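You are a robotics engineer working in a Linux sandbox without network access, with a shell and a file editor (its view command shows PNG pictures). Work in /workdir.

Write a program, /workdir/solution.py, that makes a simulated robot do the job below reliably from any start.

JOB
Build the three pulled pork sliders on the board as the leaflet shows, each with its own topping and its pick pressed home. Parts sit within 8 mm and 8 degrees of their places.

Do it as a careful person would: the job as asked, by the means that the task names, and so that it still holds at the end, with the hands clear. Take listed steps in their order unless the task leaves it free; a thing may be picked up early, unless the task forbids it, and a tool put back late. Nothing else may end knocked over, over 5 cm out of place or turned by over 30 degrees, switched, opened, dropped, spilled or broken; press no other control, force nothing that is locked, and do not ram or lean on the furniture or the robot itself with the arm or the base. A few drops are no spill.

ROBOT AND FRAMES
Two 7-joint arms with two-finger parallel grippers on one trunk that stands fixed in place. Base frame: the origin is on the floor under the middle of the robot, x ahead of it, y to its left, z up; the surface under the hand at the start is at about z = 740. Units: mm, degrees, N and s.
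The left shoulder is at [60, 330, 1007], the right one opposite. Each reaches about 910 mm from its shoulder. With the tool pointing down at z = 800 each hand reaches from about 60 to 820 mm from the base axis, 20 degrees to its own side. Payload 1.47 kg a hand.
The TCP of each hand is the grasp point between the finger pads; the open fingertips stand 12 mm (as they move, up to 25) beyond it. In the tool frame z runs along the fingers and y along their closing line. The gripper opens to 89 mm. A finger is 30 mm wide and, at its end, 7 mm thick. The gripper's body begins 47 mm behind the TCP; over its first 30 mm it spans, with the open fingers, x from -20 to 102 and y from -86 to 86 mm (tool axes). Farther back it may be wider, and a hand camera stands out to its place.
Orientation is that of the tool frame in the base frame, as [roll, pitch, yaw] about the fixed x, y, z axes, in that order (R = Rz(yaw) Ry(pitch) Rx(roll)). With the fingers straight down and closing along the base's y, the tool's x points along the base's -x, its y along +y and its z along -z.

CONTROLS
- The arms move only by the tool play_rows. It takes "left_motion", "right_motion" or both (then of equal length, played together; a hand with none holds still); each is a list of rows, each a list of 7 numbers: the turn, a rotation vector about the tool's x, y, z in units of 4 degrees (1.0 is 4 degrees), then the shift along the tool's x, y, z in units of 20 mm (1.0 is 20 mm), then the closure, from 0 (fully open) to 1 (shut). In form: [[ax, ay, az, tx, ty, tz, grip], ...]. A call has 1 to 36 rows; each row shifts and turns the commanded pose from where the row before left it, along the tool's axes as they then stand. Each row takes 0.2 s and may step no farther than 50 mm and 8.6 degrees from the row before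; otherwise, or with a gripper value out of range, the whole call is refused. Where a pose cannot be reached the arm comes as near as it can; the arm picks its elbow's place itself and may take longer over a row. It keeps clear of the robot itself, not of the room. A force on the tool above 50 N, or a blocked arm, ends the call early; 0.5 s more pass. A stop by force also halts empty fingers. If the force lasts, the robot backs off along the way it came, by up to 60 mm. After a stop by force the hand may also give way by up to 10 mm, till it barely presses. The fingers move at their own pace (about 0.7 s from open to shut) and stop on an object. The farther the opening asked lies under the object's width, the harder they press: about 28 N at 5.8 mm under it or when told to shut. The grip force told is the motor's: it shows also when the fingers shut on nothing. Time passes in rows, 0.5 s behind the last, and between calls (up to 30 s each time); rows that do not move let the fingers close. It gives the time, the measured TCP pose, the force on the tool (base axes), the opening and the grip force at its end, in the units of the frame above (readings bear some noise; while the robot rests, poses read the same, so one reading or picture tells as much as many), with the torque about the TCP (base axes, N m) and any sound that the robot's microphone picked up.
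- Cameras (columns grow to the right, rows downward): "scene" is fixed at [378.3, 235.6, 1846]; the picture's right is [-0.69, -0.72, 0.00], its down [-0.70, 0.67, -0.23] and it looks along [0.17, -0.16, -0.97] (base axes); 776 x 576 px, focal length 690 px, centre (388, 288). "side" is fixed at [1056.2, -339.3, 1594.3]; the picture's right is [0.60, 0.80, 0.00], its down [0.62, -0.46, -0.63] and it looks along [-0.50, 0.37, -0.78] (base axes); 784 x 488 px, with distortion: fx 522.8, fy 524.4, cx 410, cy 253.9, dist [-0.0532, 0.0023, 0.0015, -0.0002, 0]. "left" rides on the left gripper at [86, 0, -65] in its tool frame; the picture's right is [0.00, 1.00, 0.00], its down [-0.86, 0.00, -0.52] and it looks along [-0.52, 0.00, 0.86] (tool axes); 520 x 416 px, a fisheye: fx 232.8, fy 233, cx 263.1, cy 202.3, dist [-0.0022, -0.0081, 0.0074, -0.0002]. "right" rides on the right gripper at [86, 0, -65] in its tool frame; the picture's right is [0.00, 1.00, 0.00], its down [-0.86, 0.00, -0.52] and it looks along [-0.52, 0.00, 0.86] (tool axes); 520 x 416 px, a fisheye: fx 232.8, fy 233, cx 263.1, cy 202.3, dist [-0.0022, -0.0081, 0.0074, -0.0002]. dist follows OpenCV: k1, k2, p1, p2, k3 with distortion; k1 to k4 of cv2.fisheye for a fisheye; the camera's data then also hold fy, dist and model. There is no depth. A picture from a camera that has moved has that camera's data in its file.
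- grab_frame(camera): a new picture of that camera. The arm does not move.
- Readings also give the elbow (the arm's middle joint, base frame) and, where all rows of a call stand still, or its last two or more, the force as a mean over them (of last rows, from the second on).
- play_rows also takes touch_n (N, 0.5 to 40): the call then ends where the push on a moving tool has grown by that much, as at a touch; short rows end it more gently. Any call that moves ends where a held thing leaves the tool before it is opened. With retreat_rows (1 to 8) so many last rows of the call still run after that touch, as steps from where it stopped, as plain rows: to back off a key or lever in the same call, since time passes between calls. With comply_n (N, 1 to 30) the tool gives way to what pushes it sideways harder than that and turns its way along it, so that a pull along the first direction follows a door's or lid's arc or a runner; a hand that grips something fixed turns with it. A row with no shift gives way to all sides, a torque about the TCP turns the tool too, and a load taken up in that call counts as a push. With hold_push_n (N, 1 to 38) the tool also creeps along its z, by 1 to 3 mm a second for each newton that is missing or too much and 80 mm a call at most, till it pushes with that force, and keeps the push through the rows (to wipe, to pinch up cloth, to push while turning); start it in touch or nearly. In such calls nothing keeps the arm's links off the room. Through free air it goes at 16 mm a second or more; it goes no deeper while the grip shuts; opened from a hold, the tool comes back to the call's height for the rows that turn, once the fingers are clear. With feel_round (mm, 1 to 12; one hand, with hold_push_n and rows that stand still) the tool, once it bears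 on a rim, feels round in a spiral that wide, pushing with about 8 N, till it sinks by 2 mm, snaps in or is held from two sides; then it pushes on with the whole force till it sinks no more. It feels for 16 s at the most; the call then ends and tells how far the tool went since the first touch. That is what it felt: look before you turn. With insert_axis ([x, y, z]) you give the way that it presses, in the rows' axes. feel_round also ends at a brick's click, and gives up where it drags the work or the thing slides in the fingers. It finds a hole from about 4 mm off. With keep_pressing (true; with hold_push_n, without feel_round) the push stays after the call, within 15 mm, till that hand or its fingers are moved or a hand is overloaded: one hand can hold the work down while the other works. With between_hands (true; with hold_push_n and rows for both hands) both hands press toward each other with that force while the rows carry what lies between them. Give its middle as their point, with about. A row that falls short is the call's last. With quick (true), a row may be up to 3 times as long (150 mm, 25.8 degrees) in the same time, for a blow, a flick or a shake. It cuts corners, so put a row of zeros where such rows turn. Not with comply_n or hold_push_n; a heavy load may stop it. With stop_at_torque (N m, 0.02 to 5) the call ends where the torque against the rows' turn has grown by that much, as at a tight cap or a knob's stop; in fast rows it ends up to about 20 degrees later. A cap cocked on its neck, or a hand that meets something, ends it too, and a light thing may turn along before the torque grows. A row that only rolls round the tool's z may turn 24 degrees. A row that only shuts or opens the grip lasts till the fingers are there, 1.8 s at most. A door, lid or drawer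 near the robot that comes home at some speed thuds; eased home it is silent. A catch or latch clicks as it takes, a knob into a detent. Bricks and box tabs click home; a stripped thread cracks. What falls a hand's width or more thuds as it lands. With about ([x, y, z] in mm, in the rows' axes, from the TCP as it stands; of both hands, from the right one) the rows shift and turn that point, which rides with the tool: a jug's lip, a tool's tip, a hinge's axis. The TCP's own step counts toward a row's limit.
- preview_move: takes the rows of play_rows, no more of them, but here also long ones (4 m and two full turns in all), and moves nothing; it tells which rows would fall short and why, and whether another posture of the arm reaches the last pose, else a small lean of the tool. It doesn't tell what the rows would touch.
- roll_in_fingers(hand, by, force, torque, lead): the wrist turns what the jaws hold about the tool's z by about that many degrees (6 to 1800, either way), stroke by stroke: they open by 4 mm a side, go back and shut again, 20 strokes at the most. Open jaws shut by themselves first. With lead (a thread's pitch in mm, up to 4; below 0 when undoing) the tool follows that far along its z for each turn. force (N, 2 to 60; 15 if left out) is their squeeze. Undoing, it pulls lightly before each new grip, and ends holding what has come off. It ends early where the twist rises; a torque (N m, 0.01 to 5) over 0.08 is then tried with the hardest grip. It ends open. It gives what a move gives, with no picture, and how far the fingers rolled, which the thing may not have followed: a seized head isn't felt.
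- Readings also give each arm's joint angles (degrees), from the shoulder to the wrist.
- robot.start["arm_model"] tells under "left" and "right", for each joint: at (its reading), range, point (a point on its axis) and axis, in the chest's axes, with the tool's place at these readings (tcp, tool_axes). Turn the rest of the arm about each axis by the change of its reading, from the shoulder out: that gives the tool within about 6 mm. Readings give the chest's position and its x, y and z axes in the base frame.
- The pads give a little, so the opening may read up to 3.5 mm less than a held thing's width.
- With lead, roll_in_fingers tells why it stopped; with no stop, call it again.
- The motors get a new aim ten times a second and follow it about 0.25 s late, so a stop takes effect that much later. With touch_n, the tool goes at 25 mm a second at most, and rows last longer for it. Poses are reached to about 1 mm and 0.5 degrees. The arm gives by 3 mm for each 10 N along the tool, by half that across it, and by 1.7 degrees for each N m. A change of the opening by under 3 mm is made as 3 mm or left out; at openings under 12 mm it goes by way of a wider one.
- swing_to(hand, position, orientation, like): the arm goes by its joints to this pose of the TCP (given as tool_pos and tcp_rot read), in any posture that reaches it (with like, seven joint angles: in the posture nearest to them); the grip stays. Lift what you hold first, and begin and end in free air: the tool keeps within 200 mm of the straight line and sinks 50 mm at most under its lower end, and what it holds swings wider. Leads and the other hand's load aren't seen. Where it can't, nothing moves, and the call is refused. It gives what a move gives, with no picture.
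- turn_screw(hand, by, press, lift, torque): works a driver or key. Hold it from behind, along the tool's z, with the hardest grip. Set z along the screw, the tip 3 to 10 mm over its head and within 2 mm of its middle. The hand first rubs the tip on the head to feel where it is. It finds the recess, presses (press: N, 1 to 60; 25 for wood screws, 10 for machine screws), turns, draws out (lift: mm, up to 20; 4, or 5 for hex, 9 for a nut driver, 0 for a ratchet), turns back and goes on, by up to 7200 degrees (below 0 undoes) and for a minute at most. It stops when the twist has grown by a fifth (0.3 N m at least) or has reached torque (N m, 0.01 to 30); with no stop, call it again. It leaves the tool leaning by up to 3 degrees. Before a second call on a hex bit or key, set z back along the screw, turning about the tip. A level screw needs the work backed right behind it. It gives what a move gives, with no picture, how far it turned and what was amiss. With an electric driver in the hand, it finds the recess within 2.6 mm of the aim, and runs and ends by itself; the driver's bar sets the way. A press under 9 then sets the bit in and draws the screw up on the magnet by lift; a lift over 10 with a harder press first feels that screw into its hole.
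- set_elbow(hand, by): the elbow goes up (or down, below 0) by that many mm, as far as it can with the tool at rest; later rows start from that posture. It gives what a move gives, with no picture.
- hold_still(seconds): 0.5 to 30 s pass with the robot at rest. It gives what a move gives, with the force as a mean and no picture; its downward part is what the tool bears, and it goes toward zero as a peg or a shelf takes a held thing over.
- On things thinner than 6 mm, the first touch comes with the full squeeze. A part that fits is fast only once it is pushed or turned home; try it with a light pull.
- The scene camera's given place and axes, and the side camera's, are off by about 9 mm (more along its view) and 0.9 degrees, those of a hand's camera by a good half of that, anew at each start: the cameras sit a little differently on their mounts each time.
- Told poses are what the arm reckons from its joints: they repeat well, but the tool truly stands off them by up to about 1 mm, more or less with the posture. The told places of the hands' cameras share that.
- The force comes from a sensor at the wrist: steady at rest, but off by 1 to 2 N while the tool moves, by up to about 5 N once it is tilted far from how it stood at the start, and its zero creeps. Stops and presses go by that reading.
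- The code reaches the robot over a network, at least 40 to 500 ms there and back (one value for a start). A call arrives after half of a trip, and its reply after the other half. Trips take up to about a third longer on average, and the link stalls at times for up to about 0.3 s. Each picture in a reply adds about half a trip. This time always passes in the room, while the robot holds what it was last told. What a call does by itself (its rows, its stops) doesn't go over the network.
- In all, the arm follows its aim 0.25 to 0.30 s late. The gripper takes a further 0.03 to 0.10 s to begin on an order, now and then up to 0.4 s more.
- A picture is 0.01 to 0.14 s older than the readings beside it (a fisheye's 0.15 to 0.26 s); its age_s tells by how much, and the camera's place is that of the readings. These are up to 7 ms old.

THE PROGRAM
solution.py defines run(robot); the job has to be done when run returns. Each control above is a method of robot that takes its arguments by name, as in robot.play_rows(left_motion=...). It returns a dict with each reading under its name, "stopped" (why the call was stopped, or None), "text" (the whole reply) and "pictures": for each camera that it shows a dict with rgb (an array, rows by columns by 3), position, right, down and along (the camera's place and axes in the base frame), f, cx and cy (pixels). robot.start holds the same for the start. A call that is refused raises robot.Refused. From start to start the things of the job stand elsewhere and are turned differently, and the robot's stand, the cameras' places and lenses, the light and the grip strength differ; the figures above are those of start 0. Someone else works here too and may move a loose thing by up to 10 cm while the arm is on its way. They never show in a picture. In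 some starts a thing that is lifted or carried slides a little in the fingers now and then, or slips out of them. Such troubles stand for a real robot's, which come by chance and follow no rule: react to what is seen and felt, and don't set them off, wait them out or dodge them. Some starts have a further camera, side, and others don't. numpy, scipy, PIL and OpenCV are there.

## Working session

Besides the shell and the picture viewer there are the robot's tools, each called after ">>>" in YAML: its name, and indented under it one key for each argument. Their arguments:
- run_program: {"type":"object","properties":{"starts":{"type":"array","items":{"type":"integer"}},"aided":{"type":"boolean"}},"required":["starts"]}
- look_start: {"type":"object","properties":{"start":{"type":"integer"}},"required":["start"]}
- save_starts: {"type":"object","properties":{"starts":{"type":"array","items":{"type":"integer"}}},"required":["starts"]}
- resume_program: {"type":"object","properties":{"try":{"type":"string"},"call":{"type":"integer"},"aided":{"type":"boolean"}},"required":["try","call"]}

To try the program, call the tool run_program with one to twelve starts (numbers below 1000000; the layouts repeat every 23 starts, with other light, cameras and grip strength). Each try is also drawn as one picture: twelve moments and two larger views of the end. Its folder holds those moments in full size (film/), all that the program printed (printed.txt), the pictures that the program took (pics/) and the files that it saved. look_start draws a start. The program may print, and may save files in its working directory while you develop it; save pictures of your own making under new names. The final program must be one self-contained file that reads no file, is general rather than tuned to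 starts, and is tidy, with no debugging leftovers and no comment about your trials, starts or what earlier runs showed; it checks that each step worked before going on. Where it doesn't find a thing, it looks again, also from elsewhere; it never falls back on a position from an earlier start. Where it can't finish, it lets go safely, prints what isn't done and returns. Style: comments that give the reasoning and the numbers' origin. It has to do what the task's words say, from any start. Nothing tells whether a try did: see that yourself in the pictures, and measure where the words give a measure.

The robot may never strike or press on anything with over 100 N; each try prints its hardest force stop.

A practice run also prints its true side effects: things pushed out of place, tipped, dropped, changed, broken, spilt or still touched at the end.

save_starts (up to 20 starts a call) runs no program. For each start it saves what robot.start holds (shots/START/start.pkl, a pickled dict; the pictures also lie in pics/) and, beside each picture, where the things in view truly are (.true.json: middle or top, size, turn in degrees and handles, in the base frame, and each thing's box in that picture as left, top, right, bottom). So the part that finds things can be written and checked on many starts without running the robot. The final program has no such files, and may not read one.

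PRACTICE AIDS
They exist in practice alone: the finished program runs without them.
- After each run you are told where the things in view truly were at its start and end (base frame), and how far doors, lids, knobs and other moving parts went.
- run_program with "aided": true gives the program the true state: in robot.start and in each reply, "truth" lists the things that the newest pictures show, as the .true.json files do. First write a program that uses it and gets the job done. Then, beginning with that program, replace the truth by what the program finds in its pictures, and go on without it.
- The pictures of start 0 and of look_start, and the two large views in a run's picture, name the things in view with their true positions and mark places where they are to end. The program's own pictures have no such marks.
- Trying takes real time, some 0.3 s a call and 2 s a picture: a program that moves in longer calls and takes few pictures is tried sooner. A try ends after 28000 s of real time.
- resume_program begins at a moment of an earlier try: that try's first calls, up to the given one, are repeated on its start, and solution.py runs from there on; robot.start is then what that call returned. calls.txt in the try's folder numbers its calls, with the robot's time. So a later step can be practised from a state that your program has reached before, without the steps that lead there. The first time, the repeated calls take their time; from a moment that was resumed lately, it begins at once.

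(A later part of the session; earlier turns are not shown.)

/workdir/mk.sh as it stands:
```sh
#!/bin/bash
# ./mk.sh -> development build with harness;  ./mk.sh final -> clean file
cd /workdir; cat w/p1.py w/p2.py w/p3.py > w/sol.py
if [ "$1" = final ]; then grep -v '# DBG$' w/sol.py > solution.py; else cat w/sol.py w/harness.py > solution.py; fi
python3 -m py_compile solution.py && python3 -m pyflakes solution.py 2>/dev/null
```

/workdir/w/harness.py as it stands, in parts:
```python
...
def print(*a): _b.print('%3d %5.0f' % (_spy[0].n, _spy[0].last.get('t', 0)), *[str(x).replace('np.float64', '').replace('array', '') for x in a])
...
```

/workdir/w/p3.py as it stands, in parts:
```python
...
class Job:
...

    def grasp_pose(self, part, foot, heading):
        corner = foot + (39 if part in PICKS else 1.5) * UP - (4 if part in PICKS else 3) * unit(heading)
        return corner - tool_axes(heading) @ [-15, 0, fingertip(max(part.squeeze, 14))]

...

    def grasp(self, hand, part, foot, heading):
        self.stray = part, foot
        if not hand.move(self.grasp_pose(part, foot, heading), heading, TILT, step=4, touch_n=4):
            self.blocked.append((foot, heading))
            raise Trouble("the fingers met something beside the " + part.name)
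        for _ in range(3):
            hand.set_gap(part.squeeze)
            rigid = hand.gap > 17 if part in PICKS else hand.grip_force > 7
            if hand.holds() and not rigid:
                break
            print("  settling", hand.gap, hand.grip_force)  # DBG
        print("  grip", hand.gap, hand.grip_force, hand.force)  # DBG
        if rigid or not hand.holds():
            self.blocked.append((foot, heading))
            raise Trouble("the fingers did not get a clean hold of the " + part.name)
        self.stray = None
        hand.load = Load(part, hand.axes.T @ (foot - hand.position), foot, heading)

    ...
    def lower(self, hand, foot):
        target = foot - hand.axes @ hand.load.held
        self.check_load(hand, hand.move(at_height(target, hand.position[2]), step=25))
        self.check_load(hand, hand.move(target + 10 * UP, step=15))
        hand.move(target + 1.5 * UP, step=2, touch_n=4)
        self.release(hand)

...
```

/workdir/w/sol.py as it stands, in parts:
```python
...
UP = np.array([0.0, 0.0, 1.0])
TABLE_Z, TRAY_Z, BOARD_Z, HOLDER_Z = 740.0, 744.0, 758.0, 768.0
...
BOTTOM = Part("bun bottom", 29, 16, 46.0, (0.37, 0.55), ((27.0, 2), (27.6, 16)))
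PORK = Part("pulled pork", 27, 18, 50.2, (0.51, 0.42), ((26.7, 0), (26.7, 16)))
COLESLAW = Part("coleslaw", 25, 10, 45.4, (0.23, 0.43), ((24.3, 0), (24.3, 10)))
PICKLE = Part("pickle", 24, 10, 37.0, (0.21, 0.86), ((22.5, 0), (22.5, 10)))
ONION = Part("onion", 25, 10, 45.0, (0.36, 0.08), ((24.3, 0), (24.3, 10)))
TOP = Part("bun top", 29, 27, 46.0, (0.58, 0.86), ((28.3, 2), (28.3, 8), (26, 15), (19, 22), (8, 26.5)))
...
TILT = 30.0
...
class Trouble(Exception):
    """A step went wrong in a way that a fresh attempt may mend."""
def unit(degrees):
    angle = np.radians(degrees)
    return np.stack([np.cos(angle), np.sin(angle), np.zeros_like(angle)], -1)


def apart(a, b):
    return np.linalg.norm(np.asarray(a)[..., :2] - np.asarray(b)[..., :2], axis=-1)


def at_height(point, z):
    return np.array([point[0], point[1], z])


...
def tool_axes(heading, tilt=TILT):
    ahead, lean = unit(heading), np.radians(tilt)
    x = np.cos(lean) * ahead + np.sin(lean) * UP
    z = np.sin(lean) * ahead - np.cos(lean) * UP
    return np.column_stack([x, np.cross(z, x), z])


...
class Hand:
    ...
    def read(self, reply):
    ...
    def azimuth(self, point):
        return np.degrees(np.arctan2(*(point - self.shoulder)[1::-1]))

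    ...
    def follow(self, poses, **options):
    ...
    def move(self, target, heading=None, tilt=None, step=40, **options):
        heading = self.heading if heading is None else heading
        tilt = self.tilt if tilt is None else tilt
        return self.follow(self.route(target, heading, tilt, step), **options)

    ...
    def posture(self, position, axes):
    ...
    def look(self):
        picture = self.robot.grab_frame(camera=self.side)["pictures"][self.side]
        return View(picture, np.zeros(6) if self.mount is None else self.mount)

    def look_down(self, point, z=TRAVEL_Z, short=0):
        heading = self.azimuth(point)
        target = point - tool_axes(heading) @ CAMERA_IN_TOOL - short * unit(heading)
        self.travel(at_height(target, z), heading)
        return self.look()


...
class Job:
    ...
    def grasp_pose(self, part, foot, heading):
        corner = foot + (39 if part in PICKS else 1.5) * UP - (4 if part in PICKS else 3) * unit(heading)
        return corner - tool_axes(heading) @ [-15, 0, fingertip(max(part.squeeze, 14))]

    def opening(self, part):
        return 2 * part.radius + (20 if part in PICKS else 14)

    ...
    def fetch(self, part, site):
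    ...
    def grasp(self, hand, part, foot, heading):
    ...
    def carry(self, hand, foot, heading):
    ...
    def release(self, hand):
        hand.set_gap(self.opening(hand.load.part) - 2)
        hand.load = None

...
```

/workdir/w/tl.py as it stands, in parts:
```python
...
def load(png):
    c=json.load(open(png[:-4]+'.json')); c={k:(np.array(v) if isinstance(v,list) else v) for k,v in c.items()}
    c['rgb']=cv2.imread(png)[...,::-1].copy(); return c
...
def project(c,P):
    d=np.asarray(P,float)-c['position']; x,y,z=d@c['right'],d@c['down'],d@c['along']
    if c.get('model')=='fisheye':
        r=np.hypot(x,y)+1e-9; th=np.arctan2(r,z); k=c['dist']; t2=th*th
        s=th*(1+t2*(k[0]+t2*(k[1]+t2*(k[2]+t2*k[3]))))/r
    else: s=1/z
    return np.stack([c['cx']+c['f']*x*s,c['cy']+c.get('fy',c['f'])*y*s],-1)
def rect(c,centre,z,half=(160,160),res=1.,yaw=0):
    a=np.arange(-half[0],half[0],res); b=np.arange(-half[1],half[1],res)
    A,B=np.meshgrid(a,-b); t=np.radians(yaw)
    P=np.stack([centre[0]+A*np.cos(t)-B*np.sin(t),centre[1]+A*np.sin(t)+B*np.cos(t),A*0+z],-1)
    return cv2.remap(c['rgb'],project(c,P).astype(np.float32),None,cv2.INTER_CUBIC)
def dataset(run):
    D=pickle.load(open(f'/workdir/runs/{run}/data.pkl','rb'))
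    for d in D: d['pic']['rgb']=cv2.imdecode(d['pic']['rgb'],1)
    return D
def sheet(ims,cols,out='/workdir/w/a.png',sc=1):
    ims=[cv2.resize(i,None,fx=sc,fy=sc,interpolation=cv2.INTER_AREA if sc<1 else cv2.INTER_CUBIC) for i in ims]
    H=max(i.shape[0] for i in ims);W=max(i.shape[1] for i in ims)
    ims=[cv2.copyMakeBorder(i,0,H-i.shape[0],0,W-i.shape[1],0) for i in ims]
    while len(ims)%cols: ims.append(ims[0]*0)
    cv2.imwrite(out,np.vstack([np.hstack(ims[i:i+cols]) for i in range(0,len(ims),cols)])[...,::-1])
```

View /workdir/w/a.png

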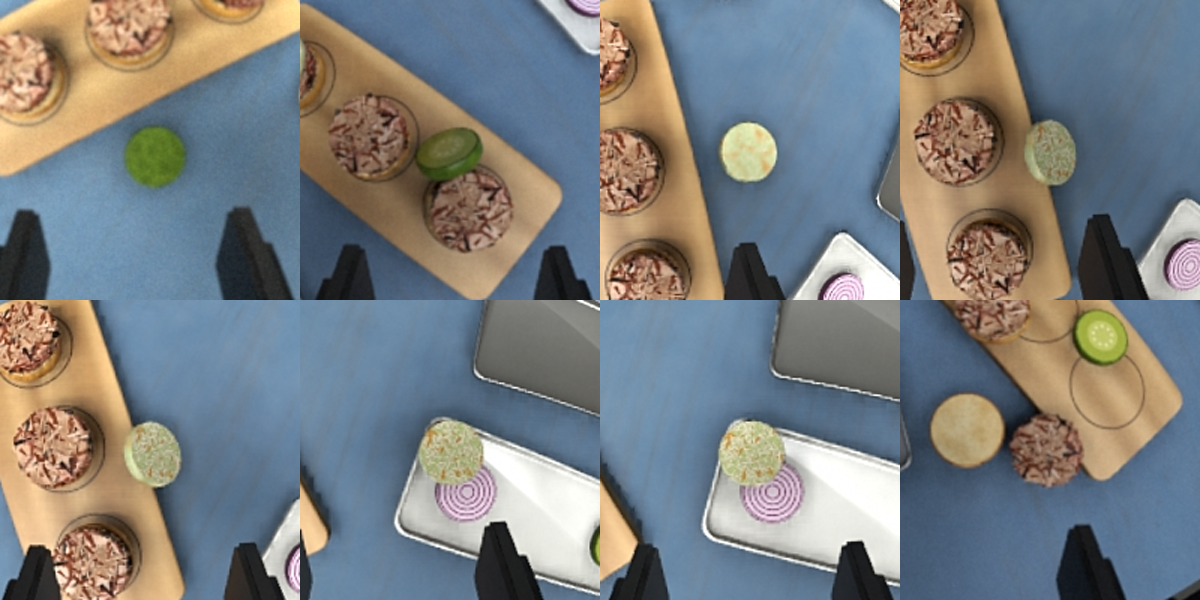

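```bash
cd /workdir && ./mk.sh && python3 - <<'E'
import sys; sys.path.insert(0,'/workdir/w')
from tl import *
ims=[]
for s in (0,3,7,8,12,21):
    c=load(glob.glob(f'/workdir/shots/{s}/pics/*scene.png')[0])
    im=rect(c,(560,0),740,half=(800,420),res=2.7,yaw=-90)
    for sy in (330,-330):
        for r in (400,650): cv2.circle(im,(int((800-sy)/2.7),int((420+500)/2.7)),int(r/2.7),(255,255,0),1)
    ims.append(im)
sheet(ims,2)
E
```

```text
(no output)
```

View /workdir/w/a.png

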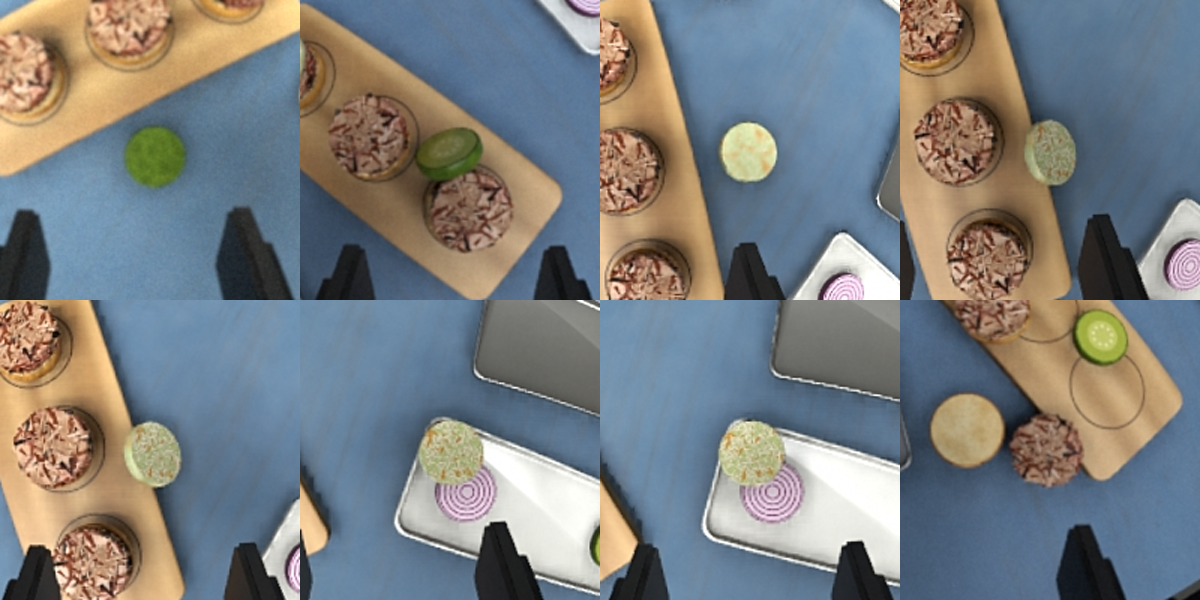

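```bash
cd /workdir && echo 'true' >> mk.sh; python3 - <<'E'
import sys; sys.path.insert(0,'/workdir/w')
from tl import *
ims=[]
for s in (0,3,7,8,12,21):
    c=load(glob.glob(f'/workdir/shots/{s}/pics/*scene.png')[0])
    im=rect(c,(560,0),740,half=(800,420),res=2.7,yaw=-90)
    for sy in (330,-330):
        for r in (400,650): cv2.circle(im,(int((800-sy)/2.7),int((420+500)/2.7)),int(r/2.7),(255,255,0),1)
    ims.append(im)
sheet(ims,2)
E
```

```text
(no output)
```

View /workdir/w/a.png

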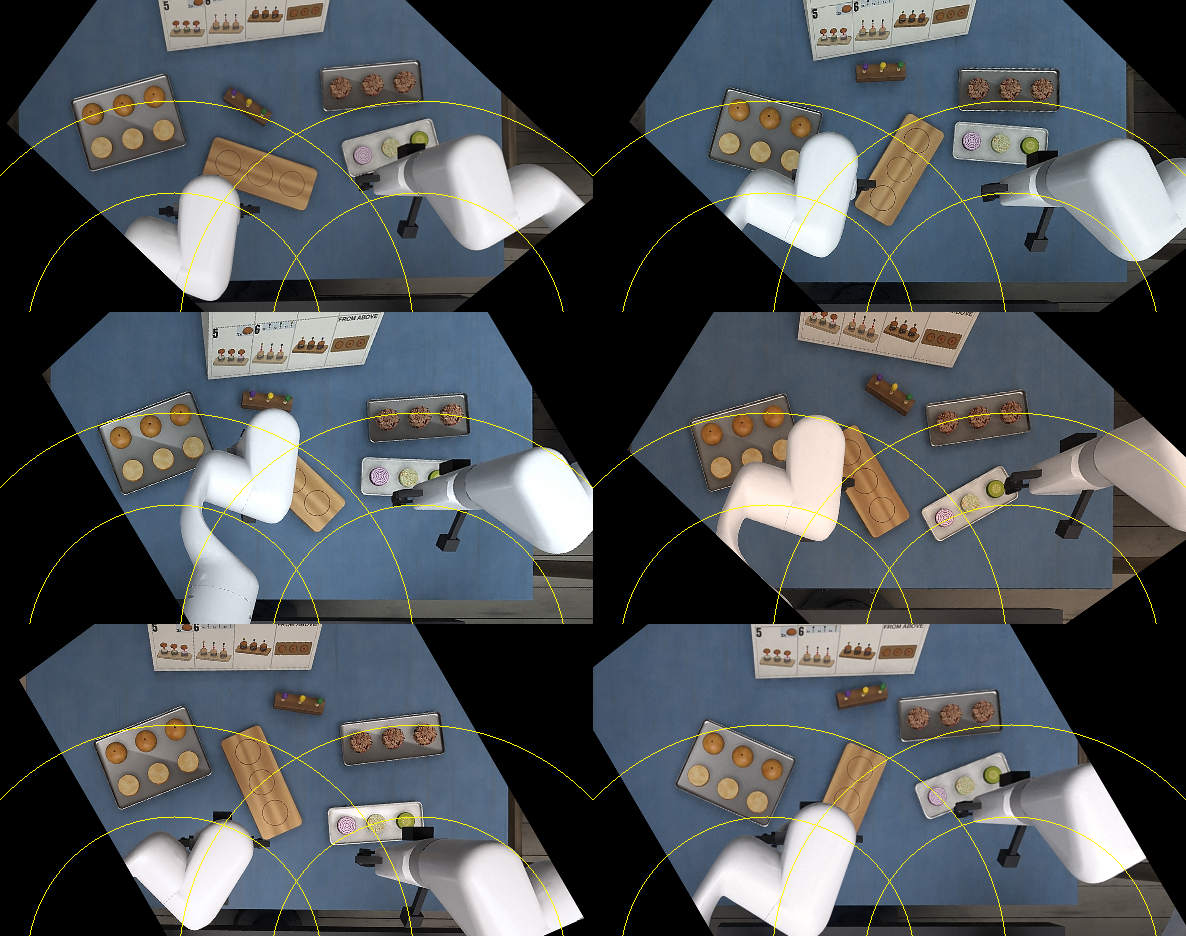

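```bash
cd /workdir && grep -n -E 'inspect|found' runs/020_start7/printed.txt | sed -n 9,14p | cut -c1-100; sed -n 130,138p runs/020_start7/calls.txt | cut -c1-100
cat > w/x2.py <<'E'
def _truth(self, hand, part, spot_):
    hand.look_down(spot_, short=20)
    key = part.name.split()[-1]
    ts = [t for t in _spy[0].data[-1]['truth'] if (part.name in t['name']) and apart(t['centre'], spot_) < 120]
    print('TRUTH', [(t['centre'], t['tilt']) for t in ts])
    return ts[0] if ts else None

def _flip(self, hand, part, spot_, end=-33, press=3, travel=40):
    heading = hand.azimuth(spot_)
    self.carry(hand, spot_ + 60 * UP, heading)
    centre = hand.load.held + hand.axes.T @ UP * part.height / 2
    axes = tool_axes(heading, end)
    half = np.hypot(part.radius, part.height / 2)
    print('pitch', hand.move(spot_ + 60 * UP - axes @ centre, heading, end), hand.gap, hand.grip_force, hand.force)
    print('down', hand.move(spot_ + (half + 6) * UP - axes @ centre, step=10), hand.force)
    print('down', hand.move(spot_ + (half - press) * UP - axes @ centre, step=3), hand.gap, hand.grip_force, hand.force)
    hand.look()
    poses = [(spot_ + s * unit(heading) + (half - press - max(s - 20, 0) ** 2 / 50) * UP - axes @ centre, axes) for s in np.arange(4, travel + 1, 4)]
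    print('roll', hand.follow(poses), hand.gap, hand.grip_force, hand.force)
    hand.look()
    print([(t['centre'], t['tilt']) for t in _spy[0].data[-1]['truth'] if part.name in t['name'] and apart(t['centre'], spot_) < 120])
    self.release(hand)
    hand.move(hand.position + 60 * UP)

def _extra(self):
    for part, spot_ in ((COLESLAW, (380, -120)), (PICKLE, (430, -470)), (ONION, (380, -200))):
        spot_ = np.array([*spot_, TABLE_Z]) ; spot_[0] += 30
        hand = self.fetch(part, spot_)
        _flip(self, hand, part, spot_)
        t = _truth(self, hand, part, spot_)
        hand.move(hand.position - 60 * UP); hand.look()
    raise Trouble('end')
E
python3 w/res.py 020_start7 135 w/x2.py
```

```text
31:106   205   found pulled pork [ 706.5 -333.3  742.3] on 744.0 miss 0.2 swell -0.0 support 0.94
37:117   226   inspect 1 pulled pork [0.1 0.1] swell -0.9 support 0.62
38:122   235   found pulled pork [ 713.4 -418.   741.5] on 744.0 miss 0.1 swell -0.0 support 0.90
44:133   257   inspect 2 pulled pork [-2.2  2.2] swell 0.6 support 0.85
45:138   265   found coleslaw [ 546.7 -306.2  742.1] on 744.0 miss 0.3 swell -0.1 support 0.98
50:151   286   found coleslaw [ 574.5 -205.8  753.3] on 740.0 miss 0.2 swell 1.3 support 0.98
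130 253.4 s play_rows
131 255.2 s play_rows
132 256.8 s play_rows
133 257.2 s grab_frame
134 259.8 s play_rows
135 260.3 s grab_frame
136 262.3 s play_rows
137 264.8 s play_rows
138 265.3 s grab_frame
```

```bash
cd /workdir && sed -i 's/((COLESLAW, (380, -120)), (PICKLE, (430, -470)), (ONION, (380, -200)))/((PICKLE, (590, -540)), (COLESLAW, (490, -520)), (ONION, (400, -480)))/' w/x2.py && python3 w/res.py 020_start7 133 w/x2.py
```

```text
(no output)
```

>>> resume_program:
  try: "020_start7"
  call: 133
  aided: true

```text
start 7: the program ran to its end; ended at 280 s after 11 calls; force stops 0; side effects: none; picture: runs/021_start7/film.png
truly, at the start (base frame, mm): slider board middle [537.0, 4.0, 749.0], turned -133.0 degrees; bun bottom middle [560.0, 425.0, 752.0], turned -69.0 degrees; pulled pork portion middle [700.0, -249.0, 753.0], turned -85.0 degrees; coleslaw portion middle [546.0, -307.0, 749.0], turned -92.0 degrees; bun top middle [648.0, 459.0, 757.0], turned -69.0 degrees; bun bottom middle [591.0, 345.0, 752.0], turned -69.0 degrees; pulled pork portion middle [707.0, -334.0, 753.0], turned -85.0 degrees; pickle slice middle [544.0, -385.0, 749.0], turned -92.0 degrees; bun top middle [679.0, 379.0, 757.0], turned -69.0 degrees; bun bottom middle [622.0, 266.0, 752.0], turned -69.0 degrees; pulled pork portion middle [713.0, -419.0, 753.0], turned -85.0 degrees; onion slice middle [549.0, -229.0, 749.0], turned -92.0 degrees; bun top middle [709.0, 300.0, 757.0], turned -69.0 degrees; yellow pick middle [743.0, 73.0, 777.0], turned -96.0 degrees; green pick middle [738.0, 28.0, 777.0], turned -96.0 degrees; purple pick middle [748.0, 118.0, 777.0], turned -96.0 degrees
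truly, at the end (base frame, mm): slider board middle [537.0, 4.0, 749.0], turned -133.0 degrees; bun bottom middle [475.0, -61.0, 766.0], turned -124.0 degrees; pulled pork portion middle [597.0, 68.0, 783.0], turned -59.0 degrees; coleslaw portion middle [546.0, -307.0, 749.0], turned -92.0 degrees; bun top middle [648.0, 459.0, 757.0], turned -69.0 degrees; bun bottom middle [535.0, 5.0, 766.0], turned -99.0 degrees; pulled pork portion middle [536.0, 4.0, 783.0], turned -45.0 degrees; pickle slice middle [604.0, -480.0, 745.0], turned -103.0 degrees; bun top middle [679.0, 379.0, 757.0], turned -69.0 degrees; bun bottom middle [595.0, 69.0, 766.0], turned -88.0 degrees; pulled pork portion middle [474.0, -60.0, 783.0], turned -45.0 degrees; onion slice middle [549.0, -229.0, 749.0], turned -92.0 degrees; bun top middle [710.0, 300.0, 757.0], turned -69.0 degrees; yellow pick middle [743.0, 73.0, 777.0], turned -96.0 degrees; green pick middle [738.0, 28.0, 777.0], turned -96.0 degrees; purple pick middle [748.0, 118.0, 777.0], turned -96.0 degrees
                                                                                                                                                                                                                                                                                                                                                                                                                                                                                                                                                                                                                                                                                                                                                                                                                                                                                                                                                                                                                                                                                                                                                                                                                                                                                                                                                                                  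                                                                                                                                                                                                                                                                                                                                                                                                                                                                                                                                                                                                                                                                                                                                                                                                                                                                                                                                                                                                                                                                                                                                                                                                                .
```

```bash
cd /workdir && cut -c1-170 runs/021_start7/printed.txt | head -30
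```

```text
139   268   found pickle [ 543.9 -383.8  746. ] on 744.0 miss 0.2 swell 0.7 support 0.94
141   273   grip 38.8 5.2 [-0.5  0.1  0. ]
142   276    >> stopped in row 9 (right hand): the held thing left the tool; the commanded  (36.3, 0.1, [610.7, -519.8, 826.9])
142   276 Stopped because the pickle slipped out of the fingers.
142   276 Not done: coleslaw on slider 1, pickle on slider 2, onion on slider 3, bun top on slider 1, bun top on slider 2, bun top on slider 3, yellow pick on slider 1, g
144   280 mounts [[-4.24, -1.89, -4.83, -0.15, 0.01, 0.14], [-0.57, -2.81, -8.34, 0.31, 0.13, -0.66]]
                                                                                                                                                                          
```

```bash
cd /workdir && grep -n -E 'inspect|found' runs/020_start12/printed.txt | sed -n 6,14p | cut -c1-100; sed -i 's/((PICKLE, (590, -540)), (COLESLAW, (490, -520)), (ONION, (400, -480)))/((PICKLE, (620, -470)), (COLESLAW, (520, -460)), (ONION, (430, -420)))/' w/x2.py
```

```text
23: 84   127   inspect 2 bun bottom [0.7 0.2] swell -0.8 support 1.00
24: 90   137   found pulled pork [ 666.3 -150.5  740.1] on 744.0 miss 0.8 swell 0.1 support 0.96
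30:101   153   inspect 0 pulled pork [ 2.1 -1.4] swell -0.1 support 0.85
31:106   160   found pulled pork [ 677.1 -234.6  742. ] on 744.0 miss 0.3 swell -0.1 support 0.94
37:117   176   inspect 1 pulled pork [-2.2  1.3] swell 0.7 support 0.69
38:122   182   found pulled pork [ 688.2 -318.6  743.1] on 744.0 miss 0.3 swell -0.1 support 0.90
44:133   200   inspect 2 pulled pork [-0.5  0.2] swell 1.5 support 0.56
45:138   206   found coleslaw [ 452.5 -193.4  742.3] on 744.0 miss 0.3 swell -0.0 support 0.94
51:149   222   inspect 0 coleslaw [ 0.3 -0.9] swell 0.3 support 1.00
```

```bash
cd /workdir && python3 w/res.py 020_start12 133 w/x2.py
```

```text
(no output)
```

>>> resume_program:
  try: "020_start12"
  call: 133
  aided: true

```text
start 12: the program crashed; ended at 233 s after 23 calls; force stops 0; side effects: none; picture: runs/022_start12/film.png
truly, at the start (base frame, mm): slider board middle [559.0, 111.0, 749.0], turned -156.0 degrees; bun bottom middle [548.0, 463.0, 752.0], turned -68.0 degrees; pulled pork portion middle [667.0, -151.0, 753.0], turned -83.0 degrees; coleslaw portion middle [453.0, -193.0, 749.0], turned -85.0 degrees; bun top middle [635.0, 499.0, 757.0], turned -68.0 degrees; bun bottom middle [580.0, 385.0, 752.0], turned -68.0 degrees; pulled pork portion middle [678.0, -235.0, 753.0], turned -83.0 degrees; pickle slice middle [459.0, -271.0, 749.0], turned -85.0 degrees; bun top middle [667.0, 420.0, 757.0], turned -68.0 degrees; bun bottom middle [612.0, 306.0, 752.0], turned -68.0 degrees; pulled pork portion middle [689.0, -319.0, 753.0], turned -83.0 degrees; onion slice middle [447.0, -116.0, 749.0], turned -85.0 degrees; bun top middle [699.0, 341.0, 757.0], turned -68.0 degrees; yellow pick middle [768.0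, 14.0, 777.0], turned -98.0 degrees; green pick middle [761.0, -30.0, 777.0], turned -98.0 degrees; purple pick middle [774.0, 59.0, 777.0], turned -98.0 degrees
truly, at the end (base frame, mm): slider board middle [559.0, 111.0, 749.0], turned -156.0 degrees; bun bottom middle [478.0, 75.0, 766.0], turned -114.0 degrees; pulled pork portion middle [641.0, 146.0, 783.0], turned -60.0 degrees; coleslaw portion middle [453.0, -193.0, 749.0], turned -85.0 degrees; bun top middle [635.0, 499.0, 757.0], turned -68.0 degrees; bun bottom middle [560.0, 112.0, 766.0], turned -98.0 degrees; pulled pork portion middle [558.0, 111.0, 783.0], turned -50.0 degrees; pickle slice middle [641.0, -467.0, 745.0], turned -110.0 degrees; bun top middle [667.0, 420.0, 757.0], turned -68.0 degrees; bun bottom middle [638.0, 147.0, 766.0], turned -83.0 degrees; pulled pork portion middle [478.0, 75.0, 783.0], turned -36.0 degrees; onion slice middle [447.0, -116.0, 749.0], turned -85.0 degrees; bun top middle [699.0, 341.0, 757.0], turned -68.0 degrees; yellow pick middle [768.0, 14.0, 777.0], turned -98.0 degrees; green pick middle [761.0, -30.0, 777.0], turned -98.0 degrees; purple pick middle [774.0, 59.0, 777.0], turned -98.0 degrees
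                                                                                                                                                                                                                                                                                                                                                                                                                                                                                                                                                                                                                                                                                                                                                                                                                                                                                                                                                                                                                                                                                                                                                                                                                                                                                                                                                                                                                                                                                                                                                                                                                                       .
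Traceback (most recent call last):
  File "solution.py", line 951, in run
    try: _run(_spy[0])
         ~~~~^^^^^^^^^
  File "solution.py", line 909, in run
    job.clear_for(None)
    ~~~~~~~~~~~~~^^^^^^
  File "solution.py", line 518, in clear_for
    other.park()
    ~~~~~~~~~~^^
  File "solution.py", line 467, in park
    self.travel(self.shoulder + 480 * unit(heading) + 980 * UP, heading)
    ~~~~~~~~~~~^^^^^^^^^^^^^^^^^^^^^^^^^^^^^^^^^^^^^^^^^^^^^^^^^^^^^^^^^
  File "solution.py", line 456, in travel
    self.rise(TRAVEL_Z)
    ~~~~~~~~~^^^^^^^^^^
  File "solution.py", line 428, in rise
    raise Trouble("the %s hand cannot rise" % self.side)
<run_path>.Trouble: the right hand cannot rise
```

```bash
cd /workdir && cut -c1-170 runs/022_start12/printed.txt | head -50
```

```text
139   209   found pickle [ 458.8 -270.9  744.7] on 744.0 miss 0.4 swell 1.6 support 0.90
141   213   grip 39.3 4.7 [0.1 1.  1.8]
143   219    >> right hand out of reach, approached as far as the arm can: row 8 (row 8: th
143   219 pitch False 38.7 4.4 [ 0.1 -0.2 -0.5]
144   221 down True [ 0.  -0.3 -0.3]
145   223 down False 39.3 5.1 [-2.1  0.6  5.4]
146   223    ~ held pickle slice [653.0, -470.0, 760.0] tilt 50 pic 3
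147   224    >> right hand out of reach, approached as far as the arm can: row 1 (row 1: th
147   224 roll False 39.3 4.8 [-1.7  0.6  4.8]
148   224    ~ held pickle slice [653.0, -470.0, 760.0] tilt 48 pic 4
148   224 [([653.0, -470.0, 760.0], 48)]
150   227    >> right hand out of reach, approached as far as the arm can: row 2 (row 2: th
151   228    >> right hand out of reach, approached as far as the arm can: row 1 (row 1: th
152   229    >> right hand out of reach, approached as far as the arm can: row 1 (row 1: th
153   230    >> right hand out of reach, approached as far as the arm can: row 1 (row 1: th
153   230 Stopped because the right hand cannot rise.
153   230 Not done: coleslaw on slider 1, pickle on slider 2, onion on slider 3, bun top on slider 1, bun top on slider 2, bun top on slider 3, yellow pick on slider 1, g
154   231    >> right hand out of reach, approached as far as the arm can: row 1 (row 1: th
155   232    >> right hand out of reach, approached as far as the arm can: row 1 (row 1: th
156   233    >> right hand out of reach, approached as far as the arm can: row 1 (row 1: th
156   233 mounts [[-3.95, -4.92, 7.5, 0.36, -0.04, 0.06], [4.05, 0.41, -9.79, 0.56, -0.75, -0.6]]
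                                                                                                                                                                          
Traceback (most recent call last):
  File "solution.py", line 951, in run
    try: _run(_spy[0])
         ~~~~^^^^^^^^^
  File "solution.py", line 909, in run
    job.clear_for(None)
    ~~~~~~~~~~~~~^^^^^^
  File "solution.py", line 518, in clear_for
    other.park()
    ~~~~~~~~~~^^
  File "solution.py", line 467, in park
    self.travel(self.shoulder + 480 * unit(heading) + 980 * UP, heading)
    ~~~~~~~~~~~^^^^^^^^^^^^^^^^^^^^^^^^^^^^^^^^^^^^^^^^^^^^^^^^^^^^^^^^^
  File "solution.py", line 456, in travel
    self.rise(TRAVEL_Z)
    ~~~~~~~~~^^^^^^^^^^
  File "solution.py", line 428, in rise
    raise Trouble("the %s hand cannot rise" % self.side)
<run_path>.Trouble: the right hand cannot rise
```

```bash
cd /workdir && grep -h 'out of reach' runs/022_start12/*.txt | head -3 | cut -c1-400; cat > w/t10.py <<'E'
import sys; sys.path.insert(0,'/workdir/w')
from tl import *; import sol
from sol import *
S=pickle.load(open('/workdir/shots/12/start.pkl','rb'))
class R: start=S
h=Hand(R,'right'); m=S['arm_model']['right']; print(np.array(m['range']).T); print(np.array(m['point']),m['tcp'])
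def fk(j):
    turn,shift=np.eye(3),np.array(S['chest position'])
    for p,a,an in zip(np.array(m['point']),np.array(m['axis']),j-m['at']):
        J=Rotation.from_rotvec(a*an,degrees=True).as_matrix(); turn,shift=turn@J,shift+turn@(p-J@p)
    return turn@m['tcp']+shift,turn@np.transpose(m['tool_axes'])
for r in (300,350,400,450,500,550,600,650,700):
    out=[]
    for t in (-40,-30,-20,-10,0,30,50,60,70):
        P=h.shoulder+r*unit(0)+775*UP; j=h.posture(P,tool_axes(0,t)); p,A=fk(j)
        ok=np.linalg.norm(p-P)<1 and np.abs(A-tool_axes(0,t)).max()<.01
        out.append('%4d:%s'%(t,'%4.0f/%4.0f'%(j[3],j[5]) if ok else '    --   '))
    print(r,*out)
E
python3 w/t10.py
```

```text
143   219    >> right hand out of reach, approached as far as the arm can: row 8 (row 8: th
147   224    >> right hand out of reach, approached as far as the arm can: row 1 (row 1: th
150   227    >> right hand out of reach, approached as far as the arm can: row 2 (row 2: th
[[-175. -116. -175.   -3. -175.  -95. -175.]
 [ 175.  118.  175.  181.  175.  178.  175.]]
[[  60.  -330.     0. ]
 [  60.  -330.     0. ]
 [   9.7 -382.7  283.8]
 [  49.7 -351.2  296.7]
 [ 323.3 -132.8  323.7]
 [ 323.3 -132.8  323.7]
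 [ 382.4  -84.9  226.8]] [382.4, -84.9, 77.0]
300  -40: 127/  72  -30: 137/  61  -20: 146/  49  -10: 155/  37    0: 164/  24   30: 179/ -47   50: 179/ -94   60: 179/ -89   70: 181/ -56
350  -40: 115/  77  -30: 125/  65  -20: 135/  52  -10: 145/  39    0: 154/  25   30: 174/ -30   50: 173/ -80   60: 170/ -95   70: 167/ -95
400  -40: 102/  82  -30: 114/  69  -20: 124/  56  -10: 134/  42    0: 144/  28   30: 165/ -25   50: 167/ -70   60: 163/ -90   70: 159/ -95
450  -40:  87/  89  -30: 100/  75  -20: 112/  60  -10: 123/  46    0: 133/  31   30: 155/ -21   50: 159/ -61   60: 156/ -80   70: 151/ -95
500  -40:  68/  97  -30:  85/  81  -20:  99/  66  -10: 111/  51    0: 122/  35   30: 145/ -16   50: 150/ -54   60: 148/ -71   70: 143/ -87
550  -40:  23/ 118  -30:  64/  90  -20:  83/  73  -10:  97/  56    0: 109/  40   30: 135/ -11   50: 141/ -47   60: 139/ -64   70: 135/ -79
600  -40:    --     -30:    --     -20:  61/  82  -10:  81/  63    0:  95/  46   30: 124/  -5   50: 131/ -40   60: 130/ -56   70: 126/ -71
650  -40:    --     -30:    --     -20:    --     -10:  58/  73    0:  79/  53   30: 112/   0   50: 120/ -34   60: 119/ -49   70: 116/ -63
700  -40:    --     -30:    --     -20:    --     -10:    --       0:  55/  64   30:  98/   7   50: 108/ -27   60: 108/ -42   70: 104/ -56
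```

```bash
cd /workdir && sed -i 's/((PICKLE, (620, -470)), (COLESLAW, (520, -460)), (ONION, (430, -420)))/((PICKLE, (510, -400)), (COLESLAW, (440, -490)), (ONION, (390, -410)))/' w/x2.py && python3 w/res.py 020_start12 133 w/x2.py
```

```text
(no output)
```

>>> resume_program:
  try: "020_start12"
  call: 133
  aided: true

```text
start 12: the program ran to its end; ended at 301 s after 68 calls; force stops 0; side effects: none; picture: runs/023_start12/film.png
truly, at the start (base frame, mm): slider board middle [559.0, 111.0, 749.0], turned -156.0 degrees; bun bottom middle [548.0, 463.0, 752.0], turned -68.0 degrees; pulled pork portion middle [667.0, -151.0, 753.0], turned -83.0 degrees; coleslaw portion middle [453.0, -193.0, 749.0], turned -85.0 degrees; bun top middle [635.0, 499.0, 757.0], turned -68.0 degrees; bun bottom middle [580.0, 385.0, 752.0], turned -68.0 degrees; pulled pork portion middle [678.0, -235.0, 753.0], turned -83.0 degrees; pickle slice middle [459.0, -271.0, 749.0], turned -85.0 degrees; bun top middle [667.0, 420.0, 757.0], turned -68.0 degrees; bun bottom middle [612.0, 306.0, 752.0], turned -68.0 degrees; pulled pork portion middle [689.0, -319.0, 753.0], turned -83.0 degrees; onion slice middle [447.0, -116.0, 749.0], turned -85.0 degrees; bun top middle [699.0, 341.0, 757.0], turned -68.0 degrees; yellow pick middle [768.0, 14.0, 777.0], turned -98.0 degrees; green pick middle [761.0, -30.0, 777.0], turned -98.0 degrees; purple pick middle [774.0, 59.0, 777.0], turned -98.0 degrees
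truly, at the end (base frame, mm): slider board middle [559.0, 111.0, 749.0], turned -156.0 degrees; bun bottom middle [478.0, 75.0, 766.0], turned -114.0 degrees; pulled pork portion middle [641.0, 146.0, 783.0], turned -60.0 degrees; coleslaw portion middle [507.0, -504.0, 745.0], turned -96.0 degrees; bun top middle [635.0, 499.0, 757.0], turned -68.0 degrees; bun bottom middle [560.0, 112.0, 766.0], turned -98.0 degrees; pulled pork portion middle [558.0, 111.0, 783.0], turned -50.0 degrees; pickle slice middle [583.0, -406.0, 745.0], turned -94.0 degrees; bun top middle [667.0, 420.0, 757.0], turned -68.0 degrees; bun bottom middle [638.0, 147.0, 766.0], turned -83.0 degrees; pulled pork portion middle [478.0, 75.0, 783.0], turned -36.0 degrees; onion slice middle [457.0, -418.0, 745.0], turned -76.0 degrees; bun top middle [699.0, 341.0, 757.0], turned -68.0 degrees; yellow pick middle [768.0, 14.0, 777.0], turned -98.0 degrees; green pick middle [761.0, -30.0, 777.0], turned -98.0 degrees; purple pick middle [774.0, 59.0, 777.0], turned -98.0 degrees
                                                                                                                                                                                                                                                                                                                                                                                                                                                                                                                                                                                                                                                                                                                                                                                                                                                                                                                                                                                                                                                                                                                                                                                                                                                                                                                                                                             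                                                                                                                                                                                                                                                                                                                                                                                                                                                                                                                                                                                                                                                                                                                                                                                                                                                                                                                                                                                                                                                                                                                                                                                                                     .
```

```bash
cd /workdir && cut -c1-130 runs/023_start12/printed.txt | grep -v '~' | head -50
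```

```text
139   210   found pickle [ 458.9 -270.9  745.1] on 744.0 miss 0.5 swell 1.6 support 0.94
141   214   grip 38.7 5.1 [-0.4  0.4  0.7]
143   219 pitch True 38.7 4.8 [ 0.2 -0.1  0.1]
144   220 down True [-0.1 -0.2 -0.4]
145   222 down True 39.3 4.6 [-0.9 -0.5  3.8]
147   225 roll True 39.3 4.9 [-5.3  0.3  8.8]
148   225 [([576.0, -405.0, 758.0], 144)]
153   232 TRUTH [([583.0, -406.0, 745.0], 180)]
161   240   found coleslaw [ 452.2 -193.8  740.2] on 744.0 miss 0.1 swell 0.1 support 1.00
163   244   grip 47.3 3.4 [-0.6  0.   0.6]
165   250 pitch True 47.3 3.1 [ 0.3 -0.4 -0.3]
166   251 down True [ 0.1 -0.4  0.2]
167   252 down True 47.3 3.9 [-0.8 -0.1  2.2]
169   256 roll True 47.3 3.8 [-1.7  0.1  2.9]
170   256 [([504.0, -502.0, 757.0], 149)]
175   262 TRUTH [([507.0, -504.0, 745.0], 180)]
183   271   found onion [ 445.4 -116.   741.8] on 744.0 miss 0.1 swell -0.2 support 1.00
185   275   grip 47.3 4.3 [-0.1  0.3  0. ]
187   282 pitch True 47.3 4.4 [ 0.2 -0.5 -0.5]
188   283 down True [ 0.3 -0.6 -0.1]
189   284 down True 47.3 4.8 [-0.8 -0.6  2.2]
191   287 roll True 47.3 5.1 [-1.8  0.4  3.3]
192   287 [([456.0, -418.0, 758.0], 144)]
197   294 TRUTH [([457.0, -418.0, 745.0], 180)]
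199   297 Stopped because end.
199   297 Not done: coleslaw on slider 1, pickle on slider 2, onion on slider 3, bun top on slider 1, bun top on slider 2, bun top
201   301 mounts [[-3.95, -4.92, 7.5, 0.36, -0.04, 0.06], [4.05, 0.41, -9.79, 0.56, -0.75, -0.6]]
                                                                                                                                  
```

```bash
cd /workdir && python3 - <<'E'
import sys; sys.path.insert(0,'/workdir/w')
from tl import *
D=dataset('023_start12'); print([(i,d['tag'][1]) for i,d in enumerate(D)])
ims=[]
for i,n in ((2,'pickle'),(4,'pickle'),(6,'pickle'),(8,'coles'),(12,'coles'),(14,'onion'),(16,'onion'),(18,'onion')):
    d=D[i]; p=d['pic']; c=[t['centre'] for t in d['truth'] if n in t['name']][0]; u,v=project(p,np.array(c,float)).astype(int)
    ims.append(cv2.copyMakeBorder(p['rgb'],100,100,100,100,0)[v:v+200,u:u+200])
sheet(ims,4,sc=1.3)
E
```

```text
[(0, 'build'), (1, 'look_down'), (2, 'sight'), (3, '_flip'), (4, '_flip'), (5, 'look_down'), (6, '_extra'), (7, 'look_down'), (8, 'sight'), (9, '_flip'), (10, '_flip'), (11, 'look_down'), (12, '_extra'), (13, 'look_down'), (14, 'sight'), (15, '_flip'), (16, '_flip'), (17, 'look_down'), (18, '_extra')]
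```

View /workdir/w/a.png

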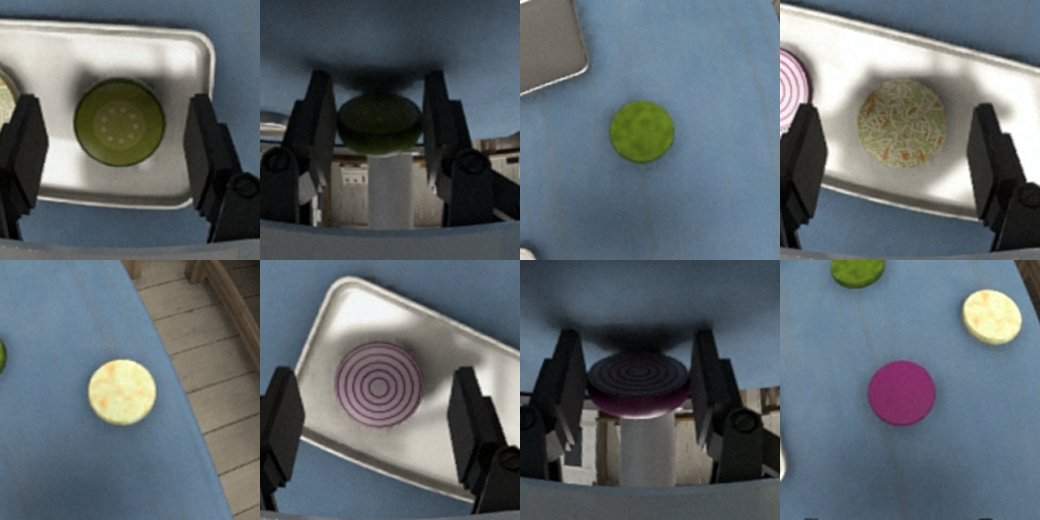

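```bash
cd /workdir && grep -n -E 'calibrated|found' runs/020_start12/printed.txt | head -3 | cut -c1-80; python3 - <<'E'
p=open('w/x2.py').read()
p=p.replace("((PICKLE, (510, -400)), (COLESLAW, (440, -490)), (ONION, (390, -410)))","((PORK, (480, -420)), (TOP, (380, 580)), (BOTTOM, (390, 400)))").replace("travel=40","travel=36").replace("max(s - 20, 0) ** 2 / 50","max(s - 24, 0) ** 2 / 70")
p=p.replace("        hand.move(hand.position - 60 * UP); hand.look()\n","""        hand.move(hand.position - 60 * UP); hand.look()
        if t and t['tilt'] > 150:
            foot = at_height(t['centre'], TABLE_Z); heading = hand.azimuth(foot); hand.asked_gap = self.opening(part)
            hand.move(self.grasp_pose(part, foot, heading) + 40 * UP, heading)
            self.grasp(hand, part, foot + (12 * UP if part is TOP else 0), heading)
            _flip(self, hand, part, spot_)
            _truth(self, hand, part, spot_)
""")
open('w/x2.py','w').write(p)
E
```

```text
1: 17    29   calibrated 699 [0.19, 0.82] [4.05, 0.41, -9.79, 0.56, -0.75, -0.6,
2: 32    53   calibrated 689 [0.18, 0.65] [-3.95, -4.92, 7.5, 0.36, -0.04, 0.06,
3: 39    62   found bun bottom [612.  305.9 743.8] on 744.0 miss 0.5 swell 0.4 s
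```

```bash
cd /workdir && python3 w/res.py 020_start12 37 w/x2.py; sed -n 32,39p runs/020_start12/calls.txt
```

```text
32 53.0 s grab_frame
33 54.4 s play_rows
34 56.7 s swing_to
35 58.7 s play_rows
36 58.8 s grab_frame
37 60.5 s play_rows
38 61.9 s play_rows
39 62.0 s grab_frame
```

>>> resume_program:
  try: "020_start12"
  call: 37
  aided: true

```text
start 12: the program ran to its end; ended at 209 s after 100 calls; force stops 0; side effects: none; picture: runs/024_start12/film.png
truly, at the start (base frame, mm): slider board middle [559.0, 111.0, 749.0], turned -156.0 degrees; bun bottom middle [548.0, 463.0, 752.0], turned -68.0 degrees; pulled pork portion middle [667.0, -151.0, 753.0], turned -83.0 degrees; coleslaw portion middle [453.0, -193.0, 749.0], turned -85.0 degrees; bun top middle [635.0, 499.0, 757.0], turned -68.0 degrees; bun bottom middle [580.0, 385.0, 752.0], turned -68.0 degrees; pulled pork portion middle [678.0, -235.0, 753.0], turned -83.0 degrees; pickle slice middle [459.0, -271.0, 749.0], turned -85.0 degrees; bun top middle [667.0, 420.0, 757.0], turned -68.0 degrees; bun bottom middle [612.0, 306.0, 752.0], turned -68.0 degrees; pulled pork portion middle [689.0, -319.0, 753.0], turned -83.0 degrees; onion slice middle [447.0, -116.0, 749.0], turned -85.0 degrees; bun top middle [699.0, 341.0, 757.0], turned -68.0 degrees; yellow pick middle [768.0, 14.0, 777.0], turned -98.0 degrees; green pick middle [761.0, -30.0, 777.0], turned -98.0 degrees; purple pick middle [774.0, 59.0, 777.0], turned -98.0 degrees
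truly, at the end (base frame, mm): slider board middle [559.0, 111.0, 749.0], turned -156.0 degrees; bun bottom middle [461.0, 406.0, 748.0], turned -70.0 degrees; pulled pork portion middle [667.0, -151.0, 753.0], turned -83.0 degrees; coleslaw portion middle [453.0, -193.0, 749.0], turned -85.0 degrees; bun top middle [450.0, 610.0, 753.0], turned -43.0 degrees; bun bottom middle [580.0, 385.0, 752.0], turned -68.0 degrees; pulled pork portion middle [678.0, -235.0, 753.0], turned -83.0 degrees; pickle slice middle [459.0, -271.0, 749.0], turned -85.0 degrees; bun top middle [667.0, 420.0, 757.0], turned -68.0 degrees; bun bottom middle [612.0, 306.0, 752.0], turned -68.0 degrees; pulled pork portion middle [532.0, -424.0, 749.0], turned -90.0 degrees; onion slice middle [447.0, -116.0, 749.0], turned -85.0 degrees; bun top middle [699.0, 341.0, 757.0], turned -68.0 degrees; yellow pick middle [768.0, 14.0, 777.0], turned -98.0 degrees; green pick middle [761.0, -30.0, 777.0], turned -98.0 degrees; purple pick middle [774.0, 59.0, 777.0], turned -98.0 degrees
                                                                                                                                                                                                                                                                                                                                                                                                                                                                                                                                                                                                                                                                                                                                                                                                                                                                                                                                                                                                                                                                                                                                                                                                                                                                                                                                                                         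                                                                                                                                                                                                                                                                                                                                                                                                                                                                                                                                                                                                                                                                                                                                                                                                                                                                                                                                                                                                                                                                                                                                                                                                                         .
```

```bash
cd /workdir && cut -c1-130 runs/024_start12/printed.txt | grep -v '~' | head -60
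```

```text
 44    73   found pulled pork [ 688.2 -319.4  742.5] on 744.0 miss 0.6 swell -0.0 support 0.94
 46    78   grip 52.5 4.7 [-0.8  0.   1.9]
 48    83 pitch True 52.5 4.8 [ 0.1  0.  -0.3]
 49    85 down True [ 0.2  0.  -0.3]
 50    86 down True 52.5 4.8 [-0.7 -0.5  3.7]
 52    89 roll True 52.0 4.6 [-0.4  0.1  4.9]
 53    89 [([546.0, -426.0, 768.0], 71)]
 58    96 TRUTH [([532.0, -424.0, 749.0], 0)]
 67   105   found bun top [634.4 499.  746.8] on 744.0 miss 0.3 swell 0.1 support 1.00
 69   110   grip 48.1 5.8 [-0.9  0.   1.9]
 71   116 pitch True 48.1 5.5 [1.1 0.  0.3]
 72   117 down True [ 1.2 -0.2  0.3]
 73   119 down True 48.1 5.0 [ 1.1 -1.8  4.3]
 75   122 roll True 48.1 5.0 [ 1.7 -0.4  3.3]
 76   122 [([441.0, 604.0, 762.0], 129)]
 81   128 TRUTH [([454.0, 613.0, 753.0], 180)]
 86   135   grip 48.1 4.9 [-1.   0.3  0.1]
 88   140 pitch True 48.1 4.6 [ 1.1 -0.1 -0.1]
 89   141 down True [ 1.  -0.2  0.2]
 90   142 down True 48.1 4.7 [1.2 0.1 2. ]
 92   145 roll True 48.1 4.5 [ 0.9 -0.2  3. ]
 93   145 [([432.0, 597.0, 770.0], 62)]
 98   152 TRUTH [([450.0, 610.0, 753.0], 0)]
103   157   found bun bottom [547.4 463.9 742.8] on 744.0 miss 0.0 swell 0.4 support 1.00
105   161   grip 48.4 6.0 [-2.1 -0.1  2.3]
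107   166 pitch True 48.1 4.8 [1.4 0.2 0.4]
108   168 down True [1.5 0.3 0.2]
109   169 down True 48.1 5.4 [ 0.9 -0.3  2.7]
111   172 roll True 48.1 4.9 [ 0.9 -1.   1.6]
112   172 [([457.0, 407.0, 769.0], 109)]
117   178 TRUTH [([462.0, 405.0, 748.0], 180)]
122   187   grip 48.1 4.8 [-1.4  0.2  2.5]
124   191 pitch True 47.6 4.8 [1.5 0.2 0.2]
125   193 down True [1.2 0.1 0.2]
126   194 down True 48.1 4.7 [-0.2  0.6  5.6]
128   197 roll True 48.1 4.8 [ 2.  -0.2  3.8]
129   197 [([454.0, 405.0, 765.0], 54)]
136   207 TRUTH [([461.0, 406.0, 748.0], 0)]
136   207 Stopped because end.
136   207 Not done: bun bottom on slider 1, bun bottom on slider 2, bun bottom on slider 3, pulled pork on slider 1, pulled pork o
137   209 mounts [[-3.95, -4.92, 7.5, 0.36, -0.04, 0.06], [4.05, 0.41, -9.79, 0.56, -0.75, -0.6]]
                                                                                                                                  
```

```bash
cd /workdir && python3 - <<'E'
p=open('w/p3.py').read()
p=p.replace("def grasp_pose(self, part, foot, heading):","def grasp_pose(self, part, foot, heading, tilt=TILT):").replace("return corner - tool_axes(heading) @ [-15","return corner - tool_axes(heading, tilt) @ [-15")
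p=p.replace("def grasp(self, hand, part, foot, heading):","def grasp(self, hand, part, foot, heading, tilt=TILT):").replace("hand.move(self.grasp_pose(part, foot, heading), heading, TILT, step=4","hand.move(self.grasp_pose(part, foot, heading, tilt), heading, tilt, step=4")
open('w/p3.py','w').write(p)
p=open('w/x2.py').read()
p=p.replace("((PORK, (480, -420)), (TOP, (380, 580)), (BOTTOM, (390, 400)))","((PORK, (490, -430)), (BOTTOM, (400, 560)), (PICKLE, (410, -480)))").replace("end=-33","end=-35").replace("travel=36","travel=28").replace("max(s - 24, 0) ** 2 / 70","max(s - 14, 0) ** 2 / 70")
p=p.replace("""    self.carry(hand, spot_ + 60 * UP, heading)
""","""    self.carry(hand, spot_ + 20 * UP, heading)
    self.lower(hand, spot_)
    self.grasp(hand, part, spot_, heading, 55)
    hand.move(hand.position + 30 * UP)
""")
open('w/x2.py','w').write(p)
E
python3 w/res.py 020_start12 37 w/x2.py
```

```text
(no output)
```

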